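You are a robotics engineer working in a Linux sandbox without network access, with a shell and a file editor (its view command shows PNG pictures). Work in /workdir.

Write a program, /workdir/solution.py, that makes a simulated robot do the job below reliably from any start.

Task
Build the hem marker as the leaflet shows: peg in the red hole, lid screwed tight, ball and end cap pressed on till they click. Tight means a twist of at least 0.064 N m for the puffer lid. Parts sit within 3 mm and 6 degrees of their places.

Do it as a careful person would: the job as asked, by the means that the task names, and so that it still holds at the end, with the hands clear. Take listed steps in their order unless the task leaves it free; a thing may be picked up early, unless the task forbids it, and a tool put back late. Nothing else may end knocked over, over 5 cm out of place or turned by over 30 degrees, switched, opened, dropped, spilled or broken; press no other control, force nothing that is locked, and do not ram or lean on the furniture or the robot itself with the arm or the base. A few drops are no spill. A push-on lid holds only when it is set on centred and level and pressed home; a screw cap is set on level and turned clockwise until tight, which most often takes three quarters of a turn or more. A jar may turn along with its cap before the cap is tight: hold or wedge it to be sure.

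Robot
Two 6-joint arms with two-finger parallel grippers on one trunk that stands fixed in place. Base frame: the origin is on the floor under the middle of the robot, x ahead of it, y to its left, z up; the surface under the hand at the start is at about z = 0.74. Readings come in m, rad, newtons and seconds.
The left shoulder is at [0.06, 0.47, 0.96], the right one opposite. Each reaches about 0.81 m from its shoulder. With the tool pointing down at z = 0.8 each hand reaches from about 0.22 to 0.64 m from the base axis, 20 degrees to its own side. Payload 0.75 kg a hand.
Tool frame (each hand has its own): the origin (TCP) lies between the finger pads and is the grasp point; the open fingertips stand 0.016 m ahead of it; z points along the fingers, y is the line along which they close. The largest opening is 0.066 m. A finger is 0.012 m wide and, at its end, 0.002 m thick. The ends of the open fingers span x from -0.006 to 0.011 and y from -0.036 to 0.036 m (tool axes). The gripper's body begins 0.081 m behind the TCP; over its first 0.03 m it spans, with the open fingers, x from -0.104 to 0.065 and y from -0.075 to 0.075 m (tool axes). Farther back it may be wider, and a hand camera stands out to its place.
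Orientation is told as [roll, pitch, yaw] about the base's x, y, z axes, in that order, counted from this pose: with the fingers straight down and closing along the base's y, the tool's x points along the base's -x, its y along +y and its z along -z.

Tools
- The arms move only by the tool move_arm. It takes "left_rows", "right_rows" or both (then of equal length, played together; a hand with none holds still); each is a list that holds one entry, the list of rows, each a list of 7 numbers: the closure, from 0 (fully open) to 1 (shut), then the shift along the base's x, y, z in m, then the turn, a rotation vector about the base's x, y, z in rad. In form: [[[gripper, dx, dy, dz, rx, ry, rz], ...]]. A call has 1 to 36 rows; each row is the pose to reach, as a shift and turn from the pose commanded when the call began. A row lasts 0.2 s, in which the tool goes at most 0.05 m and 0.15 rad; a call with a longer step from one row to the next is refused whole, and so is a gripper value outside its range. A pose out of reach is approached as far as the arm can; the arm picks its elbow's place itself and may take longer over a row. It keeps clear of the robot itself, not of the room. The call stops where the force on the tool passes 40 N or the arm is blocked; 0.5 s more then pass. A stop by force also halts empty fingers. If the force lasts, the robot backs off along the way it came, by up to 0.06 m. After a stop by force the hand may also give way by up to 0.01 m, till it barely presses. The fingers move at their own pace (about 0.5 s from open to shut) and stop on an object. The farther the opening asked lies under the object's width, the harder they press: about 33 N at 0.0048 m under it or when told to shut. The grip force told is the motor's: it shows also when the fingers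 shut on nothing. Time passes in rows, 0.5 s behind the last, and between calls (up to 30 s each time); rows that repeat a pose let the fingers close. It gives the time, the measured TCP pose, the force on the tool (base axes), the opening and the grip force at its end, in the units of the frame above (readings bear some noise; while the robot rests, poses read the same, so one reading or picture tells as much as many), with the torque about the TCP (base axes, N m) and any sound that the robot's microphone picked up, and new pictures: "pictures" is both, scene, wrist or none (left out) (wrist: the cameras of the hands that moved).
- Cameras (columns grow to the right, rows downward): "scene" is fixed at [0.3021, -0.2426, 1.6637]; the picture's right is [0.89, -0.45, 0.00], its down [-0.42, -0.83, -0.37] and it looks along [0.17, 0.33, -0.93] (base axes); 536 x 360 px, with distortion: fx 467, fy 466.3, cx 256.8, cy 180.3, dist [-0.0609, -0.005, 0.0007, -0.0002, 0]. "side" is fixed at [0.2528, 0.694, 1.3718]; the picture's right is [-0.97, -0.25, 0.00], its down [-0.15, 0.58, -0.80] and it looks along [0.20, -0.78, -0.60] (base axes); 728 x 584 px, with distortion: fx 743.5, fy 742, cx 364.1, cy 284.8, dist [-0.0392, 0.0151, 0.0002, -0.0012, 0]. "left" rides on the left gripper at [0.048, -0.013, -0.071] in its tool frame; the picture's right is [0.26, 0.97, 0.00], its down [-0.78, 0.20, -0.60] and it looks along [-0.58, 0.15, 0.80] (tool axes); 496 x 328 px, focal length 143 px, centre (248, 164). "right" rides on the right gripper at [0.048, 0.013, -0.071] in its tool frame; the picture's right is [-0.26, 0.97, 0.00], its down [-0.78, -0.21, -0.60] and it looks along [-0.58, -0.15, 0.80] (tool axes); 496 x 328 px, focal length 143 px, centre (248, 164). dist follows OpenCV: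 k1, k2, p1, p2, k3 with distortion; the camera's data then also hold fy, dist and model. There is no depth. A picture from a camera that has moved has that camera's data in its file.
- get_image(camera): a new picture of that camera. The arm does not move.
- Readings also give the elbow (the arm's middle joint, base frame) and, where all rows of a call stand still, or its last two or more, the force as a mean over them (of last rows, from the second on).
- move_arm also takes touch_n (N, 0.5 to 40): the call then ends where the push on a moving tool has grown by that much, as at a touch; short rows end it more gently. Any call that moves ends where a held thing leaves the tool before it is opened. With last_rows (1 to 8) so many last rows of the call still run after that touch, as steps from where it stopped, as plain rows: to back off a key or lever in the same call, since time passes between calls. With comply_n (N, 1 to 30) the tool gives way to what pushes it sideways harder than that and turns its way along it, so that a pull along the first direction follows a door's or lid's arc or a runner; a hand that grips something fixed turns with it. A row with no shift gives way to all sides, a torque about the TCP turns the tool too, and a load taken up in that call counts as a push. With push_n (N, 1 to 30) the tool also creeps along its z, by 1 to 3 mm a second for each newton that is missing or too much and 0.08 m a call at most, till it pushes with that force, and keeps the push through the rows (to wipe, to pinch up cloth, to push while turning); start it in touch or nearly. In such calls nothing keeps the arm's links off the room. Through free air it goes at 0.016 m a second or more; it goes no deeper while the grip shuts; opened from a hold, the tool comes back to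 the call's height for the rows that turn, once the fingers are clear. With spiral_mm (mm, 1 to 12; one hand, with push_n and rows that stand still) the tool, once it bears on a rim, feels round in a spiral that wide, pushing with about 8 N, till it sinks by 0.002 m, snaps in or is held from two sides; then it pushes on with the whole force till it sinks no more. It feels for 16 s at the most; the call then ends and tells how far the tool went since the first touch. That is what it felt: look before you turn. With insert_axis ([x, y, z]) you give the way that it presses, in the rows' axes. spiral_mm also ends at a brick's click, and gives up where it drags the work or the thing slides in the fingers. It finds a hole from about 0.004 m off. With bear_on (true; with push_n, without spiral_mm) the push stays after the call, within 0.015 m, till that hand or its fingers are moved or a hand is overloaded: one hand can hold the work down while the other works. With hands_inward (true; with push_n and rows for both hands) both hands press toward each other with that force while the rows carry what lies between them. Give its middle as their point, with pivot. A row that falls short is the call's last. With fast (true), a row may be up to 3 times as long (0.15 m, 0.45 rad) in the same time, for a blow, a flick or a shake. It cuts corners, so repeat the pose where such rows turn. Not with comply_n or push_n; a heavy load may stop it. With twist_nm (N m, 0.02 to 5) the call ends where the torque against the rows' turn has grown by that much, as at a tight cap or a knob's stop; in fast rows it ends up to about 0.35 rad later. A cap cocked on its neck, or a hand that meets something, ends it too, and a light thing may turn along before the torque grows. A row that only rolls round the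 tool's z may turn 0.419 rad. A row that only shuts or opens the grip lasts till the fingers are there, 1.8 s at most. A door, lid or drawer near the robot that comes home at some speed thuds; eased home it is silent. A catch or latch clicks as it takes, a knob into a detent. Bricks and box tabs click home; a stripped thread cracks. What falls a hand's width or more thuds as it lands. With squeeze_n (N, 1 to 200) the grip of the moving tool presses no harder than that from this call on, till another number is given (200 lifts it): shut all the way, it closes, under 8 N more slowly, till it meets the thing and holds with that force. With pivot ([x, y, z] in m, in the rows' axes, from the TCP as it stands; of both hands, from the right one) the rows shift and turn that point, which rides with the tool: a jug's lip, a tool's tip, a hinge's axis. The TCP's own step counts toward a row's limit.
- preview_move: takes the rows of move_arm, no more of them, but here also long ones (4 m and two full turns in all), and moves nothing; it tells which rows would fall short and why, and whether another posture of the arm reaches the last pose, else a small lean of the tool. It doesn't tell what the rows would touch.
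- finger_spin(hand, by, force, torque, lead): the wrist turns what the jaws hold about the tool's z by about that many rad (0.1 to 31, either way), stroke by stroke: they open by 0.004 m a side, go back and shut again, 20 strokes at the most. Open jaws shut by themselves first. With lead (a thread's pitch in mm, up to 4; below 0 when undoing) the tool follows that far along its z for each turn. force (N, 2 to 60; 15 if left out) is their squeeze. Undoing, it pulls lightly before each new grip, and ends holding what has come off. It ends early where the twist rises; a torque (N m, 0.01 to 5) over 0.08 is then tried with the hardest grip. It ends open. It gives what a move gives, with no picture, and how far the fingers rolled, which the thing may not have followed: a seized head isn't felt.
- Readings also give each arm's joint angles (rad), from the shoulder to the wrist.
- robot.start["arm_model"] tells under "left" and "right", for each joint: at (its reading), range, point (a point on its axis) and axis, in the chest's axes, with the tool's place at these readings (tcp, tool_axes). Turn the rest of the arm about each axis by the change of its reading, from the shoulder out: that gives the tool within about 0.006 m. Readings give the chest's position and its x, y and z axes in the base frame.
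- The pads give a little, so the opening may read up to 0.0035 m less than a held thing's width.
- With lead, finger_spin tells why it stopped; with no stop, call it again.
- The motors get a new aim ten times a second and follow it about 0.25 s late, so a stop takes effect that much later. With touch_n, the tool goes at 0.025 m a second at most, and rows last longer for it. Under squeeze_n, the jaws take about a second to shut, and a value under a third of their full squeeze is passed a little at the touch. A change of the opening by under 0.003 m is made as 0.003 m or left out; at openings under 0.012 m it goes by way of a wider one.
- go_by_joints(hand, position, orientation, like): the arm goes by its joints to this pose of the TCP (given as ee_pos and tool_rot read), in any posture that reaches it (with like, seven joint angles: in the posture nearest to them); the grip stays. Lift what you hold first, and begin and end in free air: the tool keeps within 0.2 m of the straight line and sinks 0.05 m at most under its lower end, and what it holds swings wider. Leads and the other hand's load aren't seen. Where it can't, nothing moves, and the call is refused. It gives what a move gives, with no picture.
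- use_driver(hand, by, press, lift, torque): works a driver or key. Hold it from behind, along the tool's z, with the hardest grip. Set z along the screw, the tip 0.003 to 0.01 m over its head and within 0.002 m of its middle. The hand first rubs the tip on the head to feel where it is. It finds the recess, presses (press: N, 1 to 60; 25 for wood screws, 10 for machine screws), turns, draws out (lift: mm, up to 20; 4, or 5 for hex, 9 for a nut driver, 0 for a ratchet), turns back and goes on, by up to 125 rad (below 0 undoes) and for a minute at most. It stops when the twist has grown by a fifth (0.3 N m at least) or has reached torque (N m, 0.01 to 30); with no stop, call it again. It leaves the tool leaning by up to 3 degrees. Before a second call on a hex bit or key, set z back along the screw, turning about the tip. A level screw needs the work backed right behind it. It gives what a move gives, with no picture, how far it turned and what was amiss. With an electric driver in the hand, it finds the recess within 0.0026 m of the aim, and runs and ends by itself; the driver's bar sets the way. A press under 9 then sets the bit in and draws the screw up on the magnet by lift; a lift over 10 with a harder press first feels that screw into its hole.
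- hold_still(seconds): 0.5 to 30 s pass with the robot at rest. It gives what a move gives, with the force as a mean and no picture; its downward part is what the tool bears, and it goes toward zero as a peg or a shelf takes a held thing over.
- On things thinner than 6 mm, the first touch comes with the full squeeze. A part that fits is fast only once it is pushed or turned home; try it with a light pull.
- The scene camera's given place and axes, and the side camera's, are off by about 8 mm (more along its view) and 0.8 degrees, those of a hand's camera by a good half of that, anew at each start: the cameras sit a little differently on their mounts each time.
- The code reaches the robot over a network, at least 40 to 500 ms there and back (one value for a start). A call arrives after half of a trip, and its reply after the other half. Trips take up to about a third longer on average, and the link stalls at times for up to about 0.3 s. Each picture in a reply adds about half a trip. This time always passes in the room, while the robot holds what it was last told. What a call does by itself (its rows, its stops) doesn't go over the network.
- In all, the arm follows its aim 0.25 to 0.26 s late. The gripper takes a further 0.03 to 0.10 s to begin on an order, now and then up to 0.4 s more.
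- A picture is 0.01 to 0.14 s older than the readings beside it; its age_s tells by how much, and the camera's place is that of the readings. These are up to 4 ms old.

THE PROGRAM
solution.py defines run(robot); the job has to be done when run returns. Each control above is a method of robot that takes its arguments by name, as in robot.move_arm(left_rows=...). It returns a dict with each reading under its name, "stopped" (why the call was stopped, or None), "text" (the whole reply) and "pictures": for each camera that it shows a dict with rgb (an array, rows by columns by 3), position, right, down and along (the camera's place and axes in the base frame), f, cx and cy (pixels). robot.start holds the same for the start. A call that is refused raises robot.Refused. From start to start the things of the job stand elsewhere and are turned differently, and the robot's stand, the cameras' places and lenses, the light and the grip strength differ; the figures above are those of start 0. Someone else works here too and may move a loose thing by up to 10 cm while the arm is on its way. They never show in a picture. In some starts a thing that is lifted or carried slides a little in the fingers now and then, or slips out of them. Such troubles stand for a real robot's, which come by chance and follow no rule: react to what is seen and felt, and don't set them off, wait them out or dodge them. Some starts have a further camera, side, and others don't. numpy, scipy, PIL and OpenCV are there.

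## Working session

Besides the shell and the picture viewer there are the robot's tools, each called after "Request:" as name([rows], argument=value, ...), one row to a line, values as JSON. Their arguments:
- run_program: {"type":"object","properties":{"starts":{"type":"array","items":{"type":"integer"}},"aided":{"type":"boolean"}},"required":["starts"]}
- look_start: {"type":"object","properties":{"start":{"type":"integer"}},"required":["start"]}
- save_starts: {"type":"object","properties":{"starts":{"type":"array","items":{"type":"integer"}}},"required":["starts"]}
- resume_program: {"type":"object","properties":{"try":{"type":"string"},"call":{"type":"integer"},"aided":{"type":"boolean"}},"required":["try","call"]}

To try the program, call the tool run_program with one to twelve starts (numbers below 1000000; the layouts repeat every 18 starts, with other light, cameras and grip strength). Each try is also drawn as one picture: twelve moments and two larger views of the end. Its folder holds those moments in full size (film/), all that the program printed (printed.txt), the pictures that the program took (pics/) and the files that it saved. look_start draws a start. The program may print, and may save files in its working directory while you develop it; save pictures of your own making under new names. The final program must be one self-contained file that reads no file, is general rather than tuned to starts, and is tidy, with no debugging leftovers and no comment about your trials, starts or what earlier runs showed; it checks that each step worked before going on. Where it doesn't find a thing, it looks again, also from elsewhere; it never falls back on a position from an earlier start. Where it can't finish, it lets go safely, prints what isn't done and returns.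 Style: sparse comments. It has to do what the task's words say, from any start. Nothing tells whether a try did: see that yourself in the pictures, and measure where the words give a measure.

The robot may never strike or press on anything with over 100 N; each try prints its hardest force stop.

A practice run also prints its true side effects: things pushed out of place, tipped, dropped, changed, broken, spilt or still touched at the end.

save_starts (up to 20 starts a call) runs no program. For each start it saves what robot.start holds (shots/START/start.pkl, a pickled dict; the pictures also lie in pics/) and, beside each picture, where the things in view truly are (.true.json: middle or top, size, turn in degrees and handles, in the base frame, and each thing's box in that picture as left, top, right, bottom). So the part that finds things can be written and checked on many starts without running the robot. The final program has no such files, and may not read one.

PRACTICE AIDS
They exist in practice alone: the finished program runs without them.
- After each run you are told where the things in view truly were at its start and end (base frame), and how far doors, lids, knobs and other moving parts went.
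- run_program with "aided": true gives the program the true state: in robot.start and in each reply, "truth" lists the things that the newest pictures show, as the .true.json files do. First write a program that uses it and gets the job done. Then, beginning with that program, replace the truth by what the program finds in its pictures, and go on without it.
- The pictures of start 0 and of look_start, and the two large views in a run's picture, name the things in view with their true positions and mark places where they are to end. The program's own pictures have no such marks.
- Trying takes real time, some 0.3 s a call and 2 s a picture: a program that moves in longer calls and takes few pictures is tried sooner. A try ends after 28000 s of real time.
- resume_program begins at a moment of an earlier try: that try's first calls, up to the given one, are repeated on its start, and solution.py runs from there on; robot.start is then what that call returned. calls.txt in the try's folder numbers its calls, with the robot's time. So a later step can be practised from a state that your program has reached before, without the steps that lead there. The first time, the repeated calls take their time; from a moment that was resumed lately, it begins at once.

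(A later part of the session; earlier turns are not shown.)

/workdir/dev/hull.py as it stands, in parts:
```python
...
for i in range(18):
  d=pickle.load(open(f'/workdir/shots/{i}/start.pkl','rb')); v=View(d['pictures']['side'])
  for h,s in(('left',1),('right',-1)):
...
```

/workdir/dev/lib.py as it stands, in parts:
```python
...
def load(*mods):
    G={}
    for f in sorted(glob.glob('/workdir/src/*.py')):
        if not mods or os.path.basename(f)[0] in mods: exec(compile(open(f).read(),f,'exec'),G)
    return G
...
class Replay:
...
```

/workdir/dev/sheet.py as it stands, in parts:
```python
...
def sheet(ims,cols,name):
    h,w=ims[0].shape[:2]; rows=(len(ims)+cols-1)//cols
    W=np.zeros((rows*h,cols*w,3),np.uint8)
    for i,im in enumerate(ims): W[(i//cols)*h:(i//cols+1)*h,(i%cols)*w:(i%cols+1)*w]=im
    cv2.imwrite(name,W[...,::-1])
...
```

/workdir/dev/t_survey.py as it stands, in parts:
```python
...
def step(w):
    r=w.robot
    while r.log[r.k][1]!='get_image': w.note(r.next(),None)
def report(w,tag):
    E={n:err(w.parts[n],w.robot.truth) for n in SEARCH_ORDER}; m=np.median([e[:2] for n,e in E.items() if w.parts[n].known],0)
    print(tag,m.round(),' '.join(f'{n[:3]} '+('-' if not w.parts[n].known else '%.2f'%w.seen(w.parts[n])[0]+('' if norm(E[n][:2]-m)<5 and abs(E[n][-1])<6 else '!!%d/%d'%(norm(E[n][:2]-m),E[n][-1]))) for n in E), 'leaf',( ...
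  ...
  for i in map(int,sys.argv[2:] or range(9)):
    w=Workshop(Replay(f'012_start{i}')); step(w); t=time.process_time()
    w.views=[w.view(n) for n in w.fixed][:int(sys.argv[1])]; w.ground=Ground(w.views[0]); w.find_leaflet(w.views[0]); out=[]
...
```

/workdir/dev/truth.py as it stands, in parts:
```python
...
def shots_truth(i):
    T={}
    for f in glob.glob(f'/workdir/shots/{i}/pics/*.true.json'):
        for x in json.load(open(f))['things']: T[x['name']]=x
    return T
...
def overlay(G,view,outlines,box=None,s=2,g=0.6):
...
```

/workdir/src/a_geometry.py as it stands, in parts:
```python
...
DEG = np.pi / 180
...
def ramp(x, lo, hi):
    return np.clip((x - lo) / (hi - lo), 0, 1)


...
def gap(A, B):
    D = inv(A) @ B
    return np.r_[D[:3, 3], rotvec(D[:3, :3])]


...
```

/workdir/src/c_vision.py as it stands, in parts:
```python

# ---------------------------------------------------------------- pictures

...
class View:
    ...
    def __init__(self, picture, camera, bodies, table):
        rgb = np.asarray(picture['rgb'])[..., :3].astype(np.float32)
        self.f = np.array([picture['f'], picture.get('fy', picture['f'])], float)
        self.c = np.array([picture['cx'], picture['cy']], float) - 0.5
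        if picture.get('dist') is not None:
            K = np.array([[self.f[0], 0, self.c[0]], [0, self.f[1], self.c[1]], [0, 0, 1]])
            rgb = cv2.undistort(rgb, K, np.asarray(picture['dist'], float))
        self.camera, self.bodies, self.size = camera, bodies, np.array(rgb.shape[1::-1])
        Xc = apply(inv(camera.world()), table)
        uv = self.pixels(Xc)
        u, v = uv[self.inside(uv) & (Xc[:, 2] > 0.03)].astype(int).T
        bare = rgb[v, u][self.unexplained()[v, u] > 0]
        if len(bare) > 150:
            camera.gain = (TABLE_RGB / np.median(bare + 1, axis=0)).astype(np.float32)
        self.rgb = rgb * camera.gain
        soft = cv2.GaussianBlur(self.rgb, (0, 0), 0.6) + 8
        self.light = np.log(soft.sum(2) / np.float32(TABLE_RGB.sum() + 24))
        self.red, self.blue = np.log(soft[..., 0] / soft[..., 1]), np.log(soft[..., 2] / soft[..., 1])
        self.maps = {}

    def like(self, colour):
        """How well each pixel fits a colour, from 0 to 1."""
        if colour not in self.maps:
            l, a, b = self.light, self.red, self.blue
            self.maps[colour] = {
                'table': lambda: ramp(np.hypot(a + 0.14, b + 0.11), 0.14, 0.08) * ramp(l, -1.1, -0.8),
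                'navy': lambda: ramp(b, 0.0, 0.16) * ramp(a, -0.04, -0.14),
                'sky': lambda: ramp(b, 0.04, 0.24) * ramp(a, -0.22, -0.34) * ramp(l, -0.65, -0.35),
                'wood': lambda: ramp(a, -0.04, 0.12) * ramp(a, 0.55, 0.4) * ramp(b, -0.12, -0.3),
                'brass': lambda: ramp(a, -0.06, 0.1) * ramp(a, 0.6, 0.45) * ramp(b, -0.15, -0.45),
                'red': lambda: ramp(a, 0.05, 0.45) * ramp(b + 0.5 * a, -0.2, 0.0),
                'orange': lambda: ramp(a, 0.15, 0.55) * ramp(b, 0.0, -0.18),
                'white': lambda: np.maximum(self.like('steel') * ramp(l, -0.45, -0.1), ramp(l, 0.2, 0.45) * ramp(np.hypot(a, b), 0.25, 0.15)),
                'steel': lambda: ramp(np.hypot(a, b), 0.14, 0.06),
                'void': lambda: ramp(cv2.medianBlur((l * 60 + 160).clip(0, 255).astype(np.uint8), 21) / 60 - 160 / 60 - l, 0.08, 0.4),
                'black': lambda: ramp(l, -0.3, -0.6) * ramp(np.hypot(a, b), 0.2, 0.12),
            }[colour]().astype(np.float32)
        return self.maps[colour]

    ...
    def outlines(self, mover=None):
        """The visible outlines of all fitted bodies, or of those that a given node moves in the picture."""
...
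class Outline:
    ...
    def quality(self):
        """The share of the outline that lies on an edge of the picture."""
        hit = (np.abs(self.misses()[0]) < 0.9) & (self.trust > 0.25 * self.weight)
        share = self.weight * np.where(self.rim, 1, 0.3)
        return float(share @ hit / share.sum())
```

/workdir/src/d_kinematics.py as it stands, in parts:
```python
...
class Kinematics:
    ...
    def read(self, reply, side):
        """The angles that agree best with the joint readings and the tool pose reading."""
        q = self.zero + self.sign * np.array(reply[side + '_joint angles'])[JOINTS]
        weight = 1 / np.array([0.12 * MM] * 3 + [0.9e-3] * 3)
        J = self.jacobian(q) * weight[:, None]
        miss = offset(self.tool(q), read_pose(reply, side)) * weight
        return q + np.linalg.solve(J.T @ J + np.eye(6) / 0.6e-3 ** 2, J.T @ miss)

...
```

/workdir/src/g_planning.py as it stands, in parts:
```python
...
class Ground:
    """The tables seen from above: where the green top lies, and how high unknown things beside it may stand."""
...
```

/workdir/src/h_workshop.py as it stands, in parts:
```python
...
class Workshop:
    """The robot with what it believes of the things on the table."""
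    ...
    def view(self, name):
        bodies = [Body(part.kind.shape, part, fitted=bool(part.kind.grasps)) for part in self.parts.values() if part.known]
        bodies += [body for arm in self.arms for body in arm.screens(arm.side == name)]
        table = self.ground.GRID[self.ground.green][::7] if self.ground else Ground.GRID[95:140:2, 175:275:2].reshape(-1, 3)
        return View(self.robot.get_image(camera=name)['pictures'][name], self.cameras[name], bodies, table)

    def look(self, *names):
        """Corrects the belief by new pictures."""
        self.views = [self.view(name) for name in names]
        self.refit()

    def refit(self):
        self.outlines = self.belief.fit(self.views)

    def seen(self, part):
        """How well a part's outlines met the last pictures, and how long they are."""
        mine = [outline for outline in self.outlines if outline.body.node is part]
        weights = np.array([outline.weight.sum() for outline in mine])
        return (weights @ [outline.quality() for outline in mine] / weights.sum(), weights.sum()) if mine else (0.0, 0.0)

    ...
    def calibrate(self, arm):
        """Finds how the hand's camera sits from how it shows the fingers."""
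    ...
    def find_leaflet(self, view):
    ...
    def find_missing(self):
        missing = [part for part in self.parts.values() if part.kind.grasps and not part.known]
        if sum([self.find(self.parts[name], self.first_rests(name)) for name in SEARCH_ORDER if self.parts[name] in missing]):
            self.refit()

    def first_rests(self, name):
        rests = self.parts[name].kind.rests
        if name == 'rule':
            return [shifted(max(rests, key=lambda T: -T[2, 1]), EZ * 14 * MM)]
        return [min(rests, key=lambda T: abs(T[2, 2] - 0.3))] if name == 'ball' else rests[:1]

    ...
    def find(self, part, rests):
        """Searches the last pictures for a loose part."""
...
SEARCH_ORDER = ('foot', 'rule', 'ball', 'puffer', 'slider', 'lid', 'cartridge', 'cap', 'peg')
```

View /workdir/v/a.png

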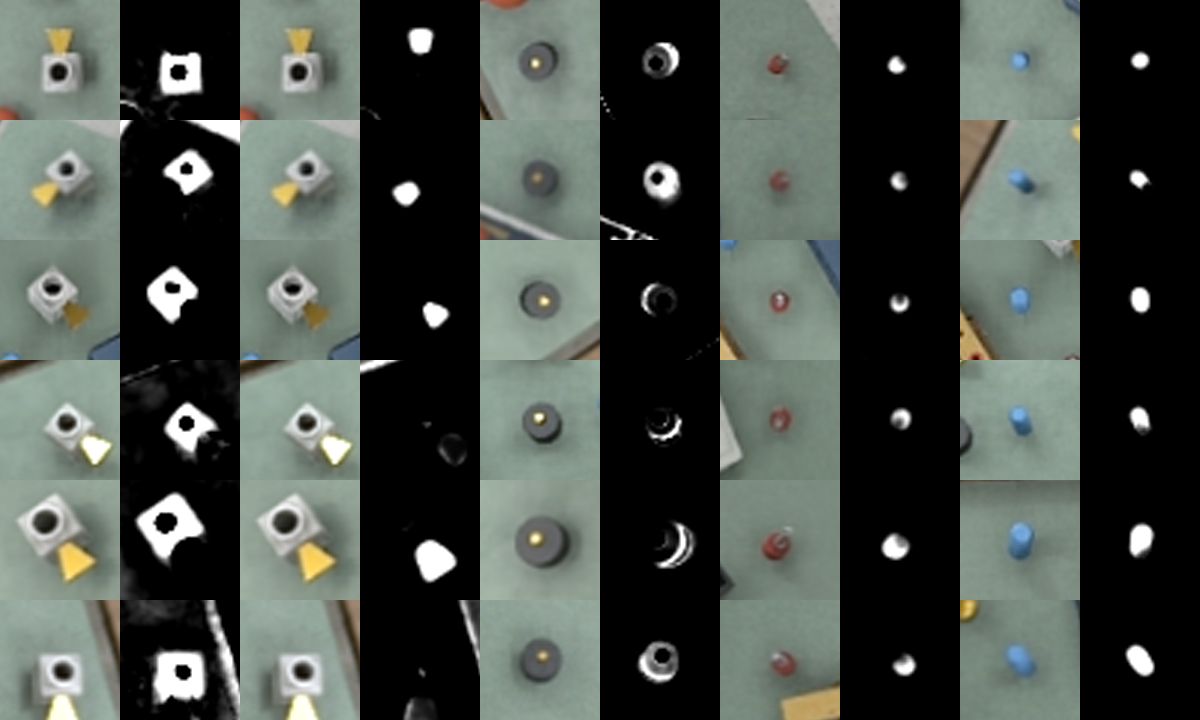

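```bash
cd /workdir && python3 - <<'E'
p='src/c_vision.py'; s=open(p).read()
s=s.replace("""        self.rgb = rgb * camera.gain
""","""        self.rgb, self.glare = rgb * camera.gain, ramp(rgb[..., :2].min(2), 225, 248)
""")
s=s.replace("""        self.maps = {}

""","""        self.maps = {}
        sums = cv2.blur(cv2.blur(np.dstack([self.like('table') * self.light, self.like('table')]), (31, 31)), (31, 31))
        self.light -= sums[..., 0] / (sums[..., 1] + 0.03)

""")
s=s.replace("'brass': lambda: ramp(a, -0.06, 0.1) * ramp(a, 0.6, 0.45) * ramp(b, -0.15, -0.45),","'brass': lambda: np.maximum(ramp(a, -0.06, 0.1) * ramp(a, 0.6, 0.45) * ramp(b, -0.15, -0.45), 0.7 * self.glare),")
s=s.replace("'white': lambda: np.maximum(self.like('steel') * ramp(l, -0.45, -0.1), ramp(l, 0.2, 0.45) * ramp(np.hypot(a, b), 0.25, 0.15)),","'white': lambda: np.maximum(ramp(np.hypot(a, b) - 0.25 * l.clip(0.1), 0.11, 0.03) * ramp(l, -0.5, -0.15), 0.7 * self.glare),")
s=s.replace("'black': lambda: ramp(l, -0.3, -0.6) * ramp(np.hypot(a, b), 0.2, 0.12),","'black': lambda: ramp(l, -0.15, -0.45) * ramp(np.hypot(a, b) + 0.1 * l, 0.13, 0.06),")
open(p,'w').write(s)
E
cd dev && python3 t_survey.py 1 2>&1 | tail -30; cat > t2.py <<'E'
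import pickle
from t_survey import *
class R:
    def __init__(s,i): s.start=pickle.load(open(f'/workdir/shots/{i}/start.pkl','rb')); s.truth=shots_truth(i)
    def get_image(s,camera): return {'pictures':{camera:s.start['pictures'][camera]}}
for i in range(9,18):
    w=Workshop(R(i))
    w.views=[w.view(n) for n in w.fixed][:1]; w.ground=Ground(w.views[0]); w.find_leaflet(w.views[0]); out=[]
    for n in SEARCH_ORDER: w.find(w.parts[n],w.first_rests(n)); out.append(w.score)
    w.refit(); report(w,i); print('     ',np.array(out))
E
python3 t2.py
```

```text
0 3.2s [-1. 10.] foo 0.94 rul 0.97 bal 0.98!!0/-9 puf 0.84 sli 0.85 lid 0.96 car 0.83 cap 1.00 peg 0.85 leaf [  1. -10.]
       [0.61 0.43 0.78 0.65 0.68 0.78 0.71 0.71 0.45]
1 3.1s [-12.  -7.] foo 0.98 rul 0.99 bal 0.97 puf 0.81 sli 0.82 lid 0.99 car 0.84 cap 0.89 peg 0.87 leaf [-4. -2.]
       [0.64 0.49 0.75 0.68 0.72 0.65 0.57 0.68 0.41]
2 3.2s [ 9. -9.] foo 0.96 rul 0.97 bal 0.91!!0/7 puf 0.82 sli 0.74 lid 1.00 car 1.00 cap 0.96 peg 0.84 leaf [-1. -7.]
       [0.61 0.52 0.7  0.61 0.69 0.67 0.33 0.66 0.25]
3 2.7s [-5.  5.] foo 0.97 rul 0.99 bal 0.98 puf 0.95 sli 0.93 lid 0.99 car 0.91 cap 0.84 peg 0.91 leaf [-2. -2.]
       [0.67 0.35 0.76 0.76 0.65 0.71 0.65 0.69 0.33]
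4 2.9s [ -8. -13.] foo 0.99 rul 0.99 bal 0.97 puf 0.83 sli 0.74 lid 0.99 car 1.00 cap 0.91 peg 0.97 leaf [-2.  1.]
       [0.61 0.46 0.75 0.53 0.73 0.55 0.41 0.7  0.33]
5 3.7s [5. 0.] foo 0.97 rul 0.86 bal 0.92 puf 0.96 sli 0.78 lid 0.99 car 0.94 cap 0.89 peg 0.81 leaf [1. 6.]
       [0.58 0.55 0.76 0.53 0.67 0.61 0.63 0.72 0.45]
6 4.0s [ 7. -8.] foo 0.94 rul 0.99 bal 0.98!!0/7 puf 0.84 sli 0.82 lid 0.99 car 1.00 cap 0.73 peg 0.93 leaf [ 0. -3.]
       [0.62 0.47 0.72 0.54 0.64 0.72 0.69 0.72 0.4 ]
7 3.4s [4. 9.] foo 0.96 rul 0.95 bal 1.00!!0/-10 puf 0.89 sli 0.91 lid 0.99 car 0.95 cap 0.83 peg 0.89 leaf [4. 5.]
       [0.66 0.51 0.75 0.73 0.71 0.56 0.65 0.63 0.36]
8 2.4s [ -5. -12.] foo 0.94 rul 0.97 bal 0.93 puf 0.98 sli 0.84 lid 0.99 car 0.94 cap 0.94 peg 0.81 leaf [ 5. 12.]
       [0.68 0.45 0.74 0.69 0.68 0.79 0.72 0.71 0.45]
9 [24.  1.] foo 0.94 rul 0.86 bal - puf 0.59!!501/159 sli 0.82 lid 0.97 car - cap 0.88 peg 0.91 leaf [8. 3.]
      [0.67 0.51 0.   0.35 0.71 0.78 0.   0.55 0.46]
10 [ 2. -5.] foo 0.48!!26/92 rul 0.95 bal 0.99!!0/-6 puf 0.88 sli 0.94 lid 0.97 car 0.82 cap 1.00 peg 0.83 leaf [-3. -3.]
      [0.39 0.51 0.72 0.75 0.5  0.67 0.67 0.52 0.35]
11 [ -3. -11.] foo 0.95 rul 0.88 bal 0.78!!9/174 puf 0.83 sli 0.89 lid 0.98 car - cap 0.94 peg 0.85 leaf [ -7. -40.]
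      [0.57 0.55 0.64 0.6  0.65 0.63 0.   0.66 0.4 ]
12 [-1. -8.] foo 0.74!!3/-177 rul 0.87!!9/178 bal 0.86 puf 0.82 sli 0.90 lid 0.00!!459/0 car - cap 0.77 peg 0.84 leaf [-3. -3.]
      [0.26 0.29 0.7  0.74 0.62 0.44 0.   0.65 0.35]
13 [19.  2.] foo 0.94 rul 0.82 bal 0.96!!0/7 puf 0.86 sli - lid 0.91!!392/0 car - cap 0.93 peg 0.63 leaf [ -2. -93.]
      [0.56 0.53 0.65 0.72 0.21 0.48 0.   0.67 0.34]
14 [-7.  9.] foo 0.97 rul 0.83 bal 0.90 puf 0.90 sli 0.86 lid 0.99 car 1.00 cap 0.96 peg 0.90 leaf [-4. -8.]
      [0.63 0.5  0.73 0.51 0.67 0.7  0.31 0.69 0.29]
15 [-3. -8.] foo 0.88 rul 0.99 bal 0.96 puf 0.84 sli 0.74 lid 0.99 car 1.00 cap 0.76 peg 0.79 leaf [3. 8.]
      [0.64 0.47 0.69 0.69 0.67 0.74 0.5  0.69 0.32]
16 [5. 4.] foo 0.94 rul 0.76!!7/179 bal 0.97!!1/13 puf 0.84 sli 0.53!!33/-109 lid 0.98 car 0.73 cap 0.73 peg - leaf [-3. -1.]
      [0.63 0.55 0.68 0.68 0.41 0.59 0.7  0.71 0.  ]
17 [-16.  12.] foo 0.95 rul 0.64!!9/176 bal 0.98 puf 0.88 sli 0.75!!12/-15 lid 0.99 car 0.95 cap 0.90 peg 0.97 leaf [ 16. -12.]
      [0.66 0.33 0.76 0.73 0.39 0.71 0.68 0.69 0.43]
```

```bash
cd /workdir/dev && cat > t3.py <<'E'
from t_survey import *
ims=[]
for i in map(int,sys.argv[1:] or range(9)):
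    w=Workshop(Replay(f'012_start{i}')); step(w); t=time.process_time()
    w.look(*w.fixed); w.ground=Ground(w.views[0]); w.find_leaflet(w.views[0]); w.find_missing()
    w.grip=lambda *a:step(w)
    for arm in w.arms:
        T0=arm.camera.T.copy(); t=time.process_time()
        w.calibrate(arm); g=gap(T0,arm.camera.T)
        print(i,arm.side,'%.1fs'%(time.process_time()-t),g[:3]*1e3,g[3:]/DEG,np.array([o.quality() for o in w.outlines]))
        v=w.outlines[0].view; ims.append(overlay(G,v,w.outlines,(98,0,398,220),s=1.3))
        w.views=[w.outlines[-1].view]; 
        for k in range(3):
            step(w); w.look(arm.side); print('    ',' '.join('%s %.2f'%(n[:3],w.seen(p)[0]) for n,p in w.parts.items() if w.seen(p)[1]>15))
    report(w,i)
sheet(ims[:12],4,'/workdir/v/a.png')
E
python3 t3.py 0 1 2 3 4 5
```

```text
0 left 2.8s [ 8.21  0.22 -5.57] [-0.21 -0.22  0.29] [0.74 0.98 0.69 1.   0.76 0.97 0.63 0.99 0.75 0.97 0.71 0.99]
     foo 0.60 rul 0.98 peg 0.92 sli 0.94 puf 0.91 lid 0.94 bal 0.70 cap 0.97
     foo 0.67 rul 0.98 peg 0.89 sli 0.90 bal 0.67 cap 0.94
     foo 0.77 rul 0.97 peg 0.96 sli 0.88 cap 1.00
0 right 3.3s [-3.26  1.73  5.61] [ 0.04  0.44 -0.46] [0.5  0.05 0.65 1.   0.57 1.   0.68 0.97 0.72 1.   0.67 0.86]
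     foo 0.70 rul 0.96 peg 0.89 sli 0.91 puf 0.90 car 0.92 lid 0.99
     foo 0.56 rul 1.00 puf 0.86 car 0.99 lid 0.97 bal 0.86 cap 1.00
     foo 0.65 rul 0.99 peg 0.91 puf 0.95 car 1.00 lid 0.99 bal 0.86
0 [ 2. -1.] foo 0.65!!0/179 rul 0.99 bal 0.86 puf 0.95 sli 0.00 lid 0.99 car 1.00 cap 0.00 peg 0.91 leaf [ 1. 28.]
1 left 3.8s [ 0.18 -0.77  2.37] [ 0.16 -0.45  0.48] [0.67 1.   0.66 0.66 1.   0.61 0.98 0.7  0.83 0.67 1.  ]
     foo 0.92 rul 0.95 sli 0.88 puf 0.96 car 0.89 lid 0.92
     foo 0.95 rul 0.98 peg 0.99 sli 0.97 car 1.00
     foo 0.97 rul 0.97 peg 0.88 sli 0.96 puf 0.94 cap 0.82
1 right 4.2s [ 1.51 -1.4  -2.49] [ 0.15  0.04 -0.41] [0.79 0.8  1.   0.68 1.   0.76 1.   0.66 1.   0.75 0.91]
     foo 0.97 peg 0.83 sli 0.90 puf 0.99 car 0.99 lid 0.99 bal 0.95 cap 1.00
     foo 0.98 puf 0.90 lid 1.00 bal 0.89 cap 0.96
     foo 0.91 rul 0.97 peg 0.87 sli 0.99 puf 0.98 car 0.94 lid 0.96 bal 0.82 cap 1.00
1 [-1. -1.] foo 0.91 rul 0.97 bal 0.82 puf 0.98 sli 0.99 lid 0.96 car 0.94 cap 1.00 peg 0.87 leaf [-15.  -8.]
2 left 2.7s [4.99 0.87 5.74] [ 0.52 -0.11  0.23] [0.65 0.51 0.49 0.23 0.62 0.23 0.58 0.16 0.52 0.29 0.62 1.  ]
     foo 0.92 rul 0.92 peg 0.91 sli 0.95 puf 0.88 car 0.88 lid 0.94 bal 0.83
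     foo 0.96 peg 0.87 sli 0.91 lid 0.99
     foo 0.97 rul 0.91 peg 0.88 sli 0.86 puf 0.84 car 1.00 bal 0.90
2 right 4.0s [ 1.13 -0.8   4.08] [ 0.11  0.41 -0.14] [0.57 0.73 1.   0.58 0.84 0.7  0.96 0.68 1.   0.71 0.59]
     foo 0.99 peg 0.97 sli 0.93 puf 0.70 car 0.90 lid 1.00 bal 0.62 cap 1.00
     foo 0.99 puf 0.76 car 1.00 lid 0.99 bal 0.91 cap 1.00
     foo 0.91 rul 0.95 peg 0.97 sli 0.98 puf 0.86 car 0.98 lid 1.00 bal 0.89 cap 1.00
2 [ 8. -1.] foo 0.91 rul 0.95 bal 0.89 puf 0.86!!14/89 sli 0.98 lid 1.00 car 0.98 cap 1.00 peg 0.97 leaf [  0. -15.]
3 left 3.3s [-1.76  0.53  4.81] [ 0.35 -0.55  0.16] [0.7  1.   0.52 0.64 1.   0.55 1.   0.69 0.45 0.65 1.  ]
     foo 0.89 rul 0.95 peg 0.91 sli 0.93 puf 0.90 car 0.99 lid 0.97 bal 0.83
     foo 0.96 rul 1.00 peg 0.99 sli 0.95 puf 0.90 car 0.87 bal 0.78
     foo 1.00 rul 0.66 peg 0.90 sli 0.97 puf 0.92 car 1.00 bal 0.46 cap 1.00
3 right 3.3s [-3.31 -3.88 -3.51] [ 0.05  0.59 -0.13] [0.69 0.69 0.99 0.6  0.96 0.74 0.95 0.61 0.98 0.71 0.97]
     foo 0.98 rul 0.88 peg 0.95 sli 0.97 puf 0.91 car 0.99 lid 0.99 bal 0.81
     foo 0.91 rul 0.97 peg 0.95 puf 0.93 lid 0.99 bal 0.86
     foo 1.00 rul 0.74 peg 0.94 car 1.00 lid 0.99 bal 0.85 cap 0.92
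3 [-6.  2.] foo 1.00 rul 0.74 bal 0.85 puf 0.00 sli 1.00 lid 0.99 car 1.00 cap 0.92 peg 0.94 leaf [-1.  1.]
4 left 1.9s [ 1.75 -0.1   5.99] [-0.14 -0.05  0.45] [0.73 1.   0.67 0.72 0.79 0.65 1.   0.75 0.8 ]
     foo 0.92 peg 0.87 sli 0.91 puf 0.83 car 0.87 lid 0.96 bal 0.79 cap 0.94
     foo 0.93 rul 0.98 peg 0.91 sli 0.95 lid 0.99 bal 0.86 cap 1.00
     foo 0.95 rul 0.71 peg 0.97 sli 0.89 car 1.00 cap 0.84
4 right 1.4s [ 0.28 -1.26  9.58] [ 0.15  0.15 -0.31] [0.39 0.62 0.41 0.55 0.48 0.53]
     foo 0.97 rul 1.00 peg 0.91 sli 0.95 puf 0.95 car 0.93 lid 0.93 bal 0.83
     foo 1.00 rul 0.96 puf 0.96 car 0.94 lid 1.00 bal 0.81
     foo 0.95 rul 0.85 sli 0.95 puf 0.94 car 0.72 lid 0.99 cap 1.00
4 [ 3. -6.] foo 0.95 rul 0.85 bal 0.58 puf 0.94 sli 0.95 lid 0.99 car 0.72 cap 1.00 peg 0.00 leaf [-13.  -6.]
5 left 1.7s [ 1.29  2.9  -3.36] [-0.5   0.16  0.03] [0.8  0.98 0.63 0.78 1.   0.54 0.99 0.76 0.93 0.64 1.  ]
     foo 0.94 rul 0.96 peg 0.88 sli 0.95 puf 0.92 bal 0.97 cap 0.94
     foo 0.90 rul 0.92 peg 0.95 sli 0.93 car 1.00
     foo 1.00 rul 0.97 peg 0.95 sli 0.93 puf 0.93 car 1.00 cap 0.93
5 right 2.3s [ 0.35  0.95 -2.02] [-0.13  0.09 -0.5 ] [0.65 0.75 0.95 0.62 0.73 0.74 0.96 0.66 0.99 0.75 0.98]
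     foo 0.98 peg 0.90 sli 0.94 puf 0.96 car 0.93 lid 0.98 bal 0.81
     foo 0.99 rul 0.93 puf 0.94 car 1.00 lid 1.00 bal 0.91 cap 1.00
     foo 1.00 rul 0.98 peg 0.91 sli 0.91 puf 0.94 car 0.94 bal 0.73
5 [1. 1.] foo 1.00 rul 0.98 bal 0.73 puf 0.94 sli 0.91 lid 1.00 car 0.94 cap 0.00 peg 0.91 leaf [5. 5.]
```

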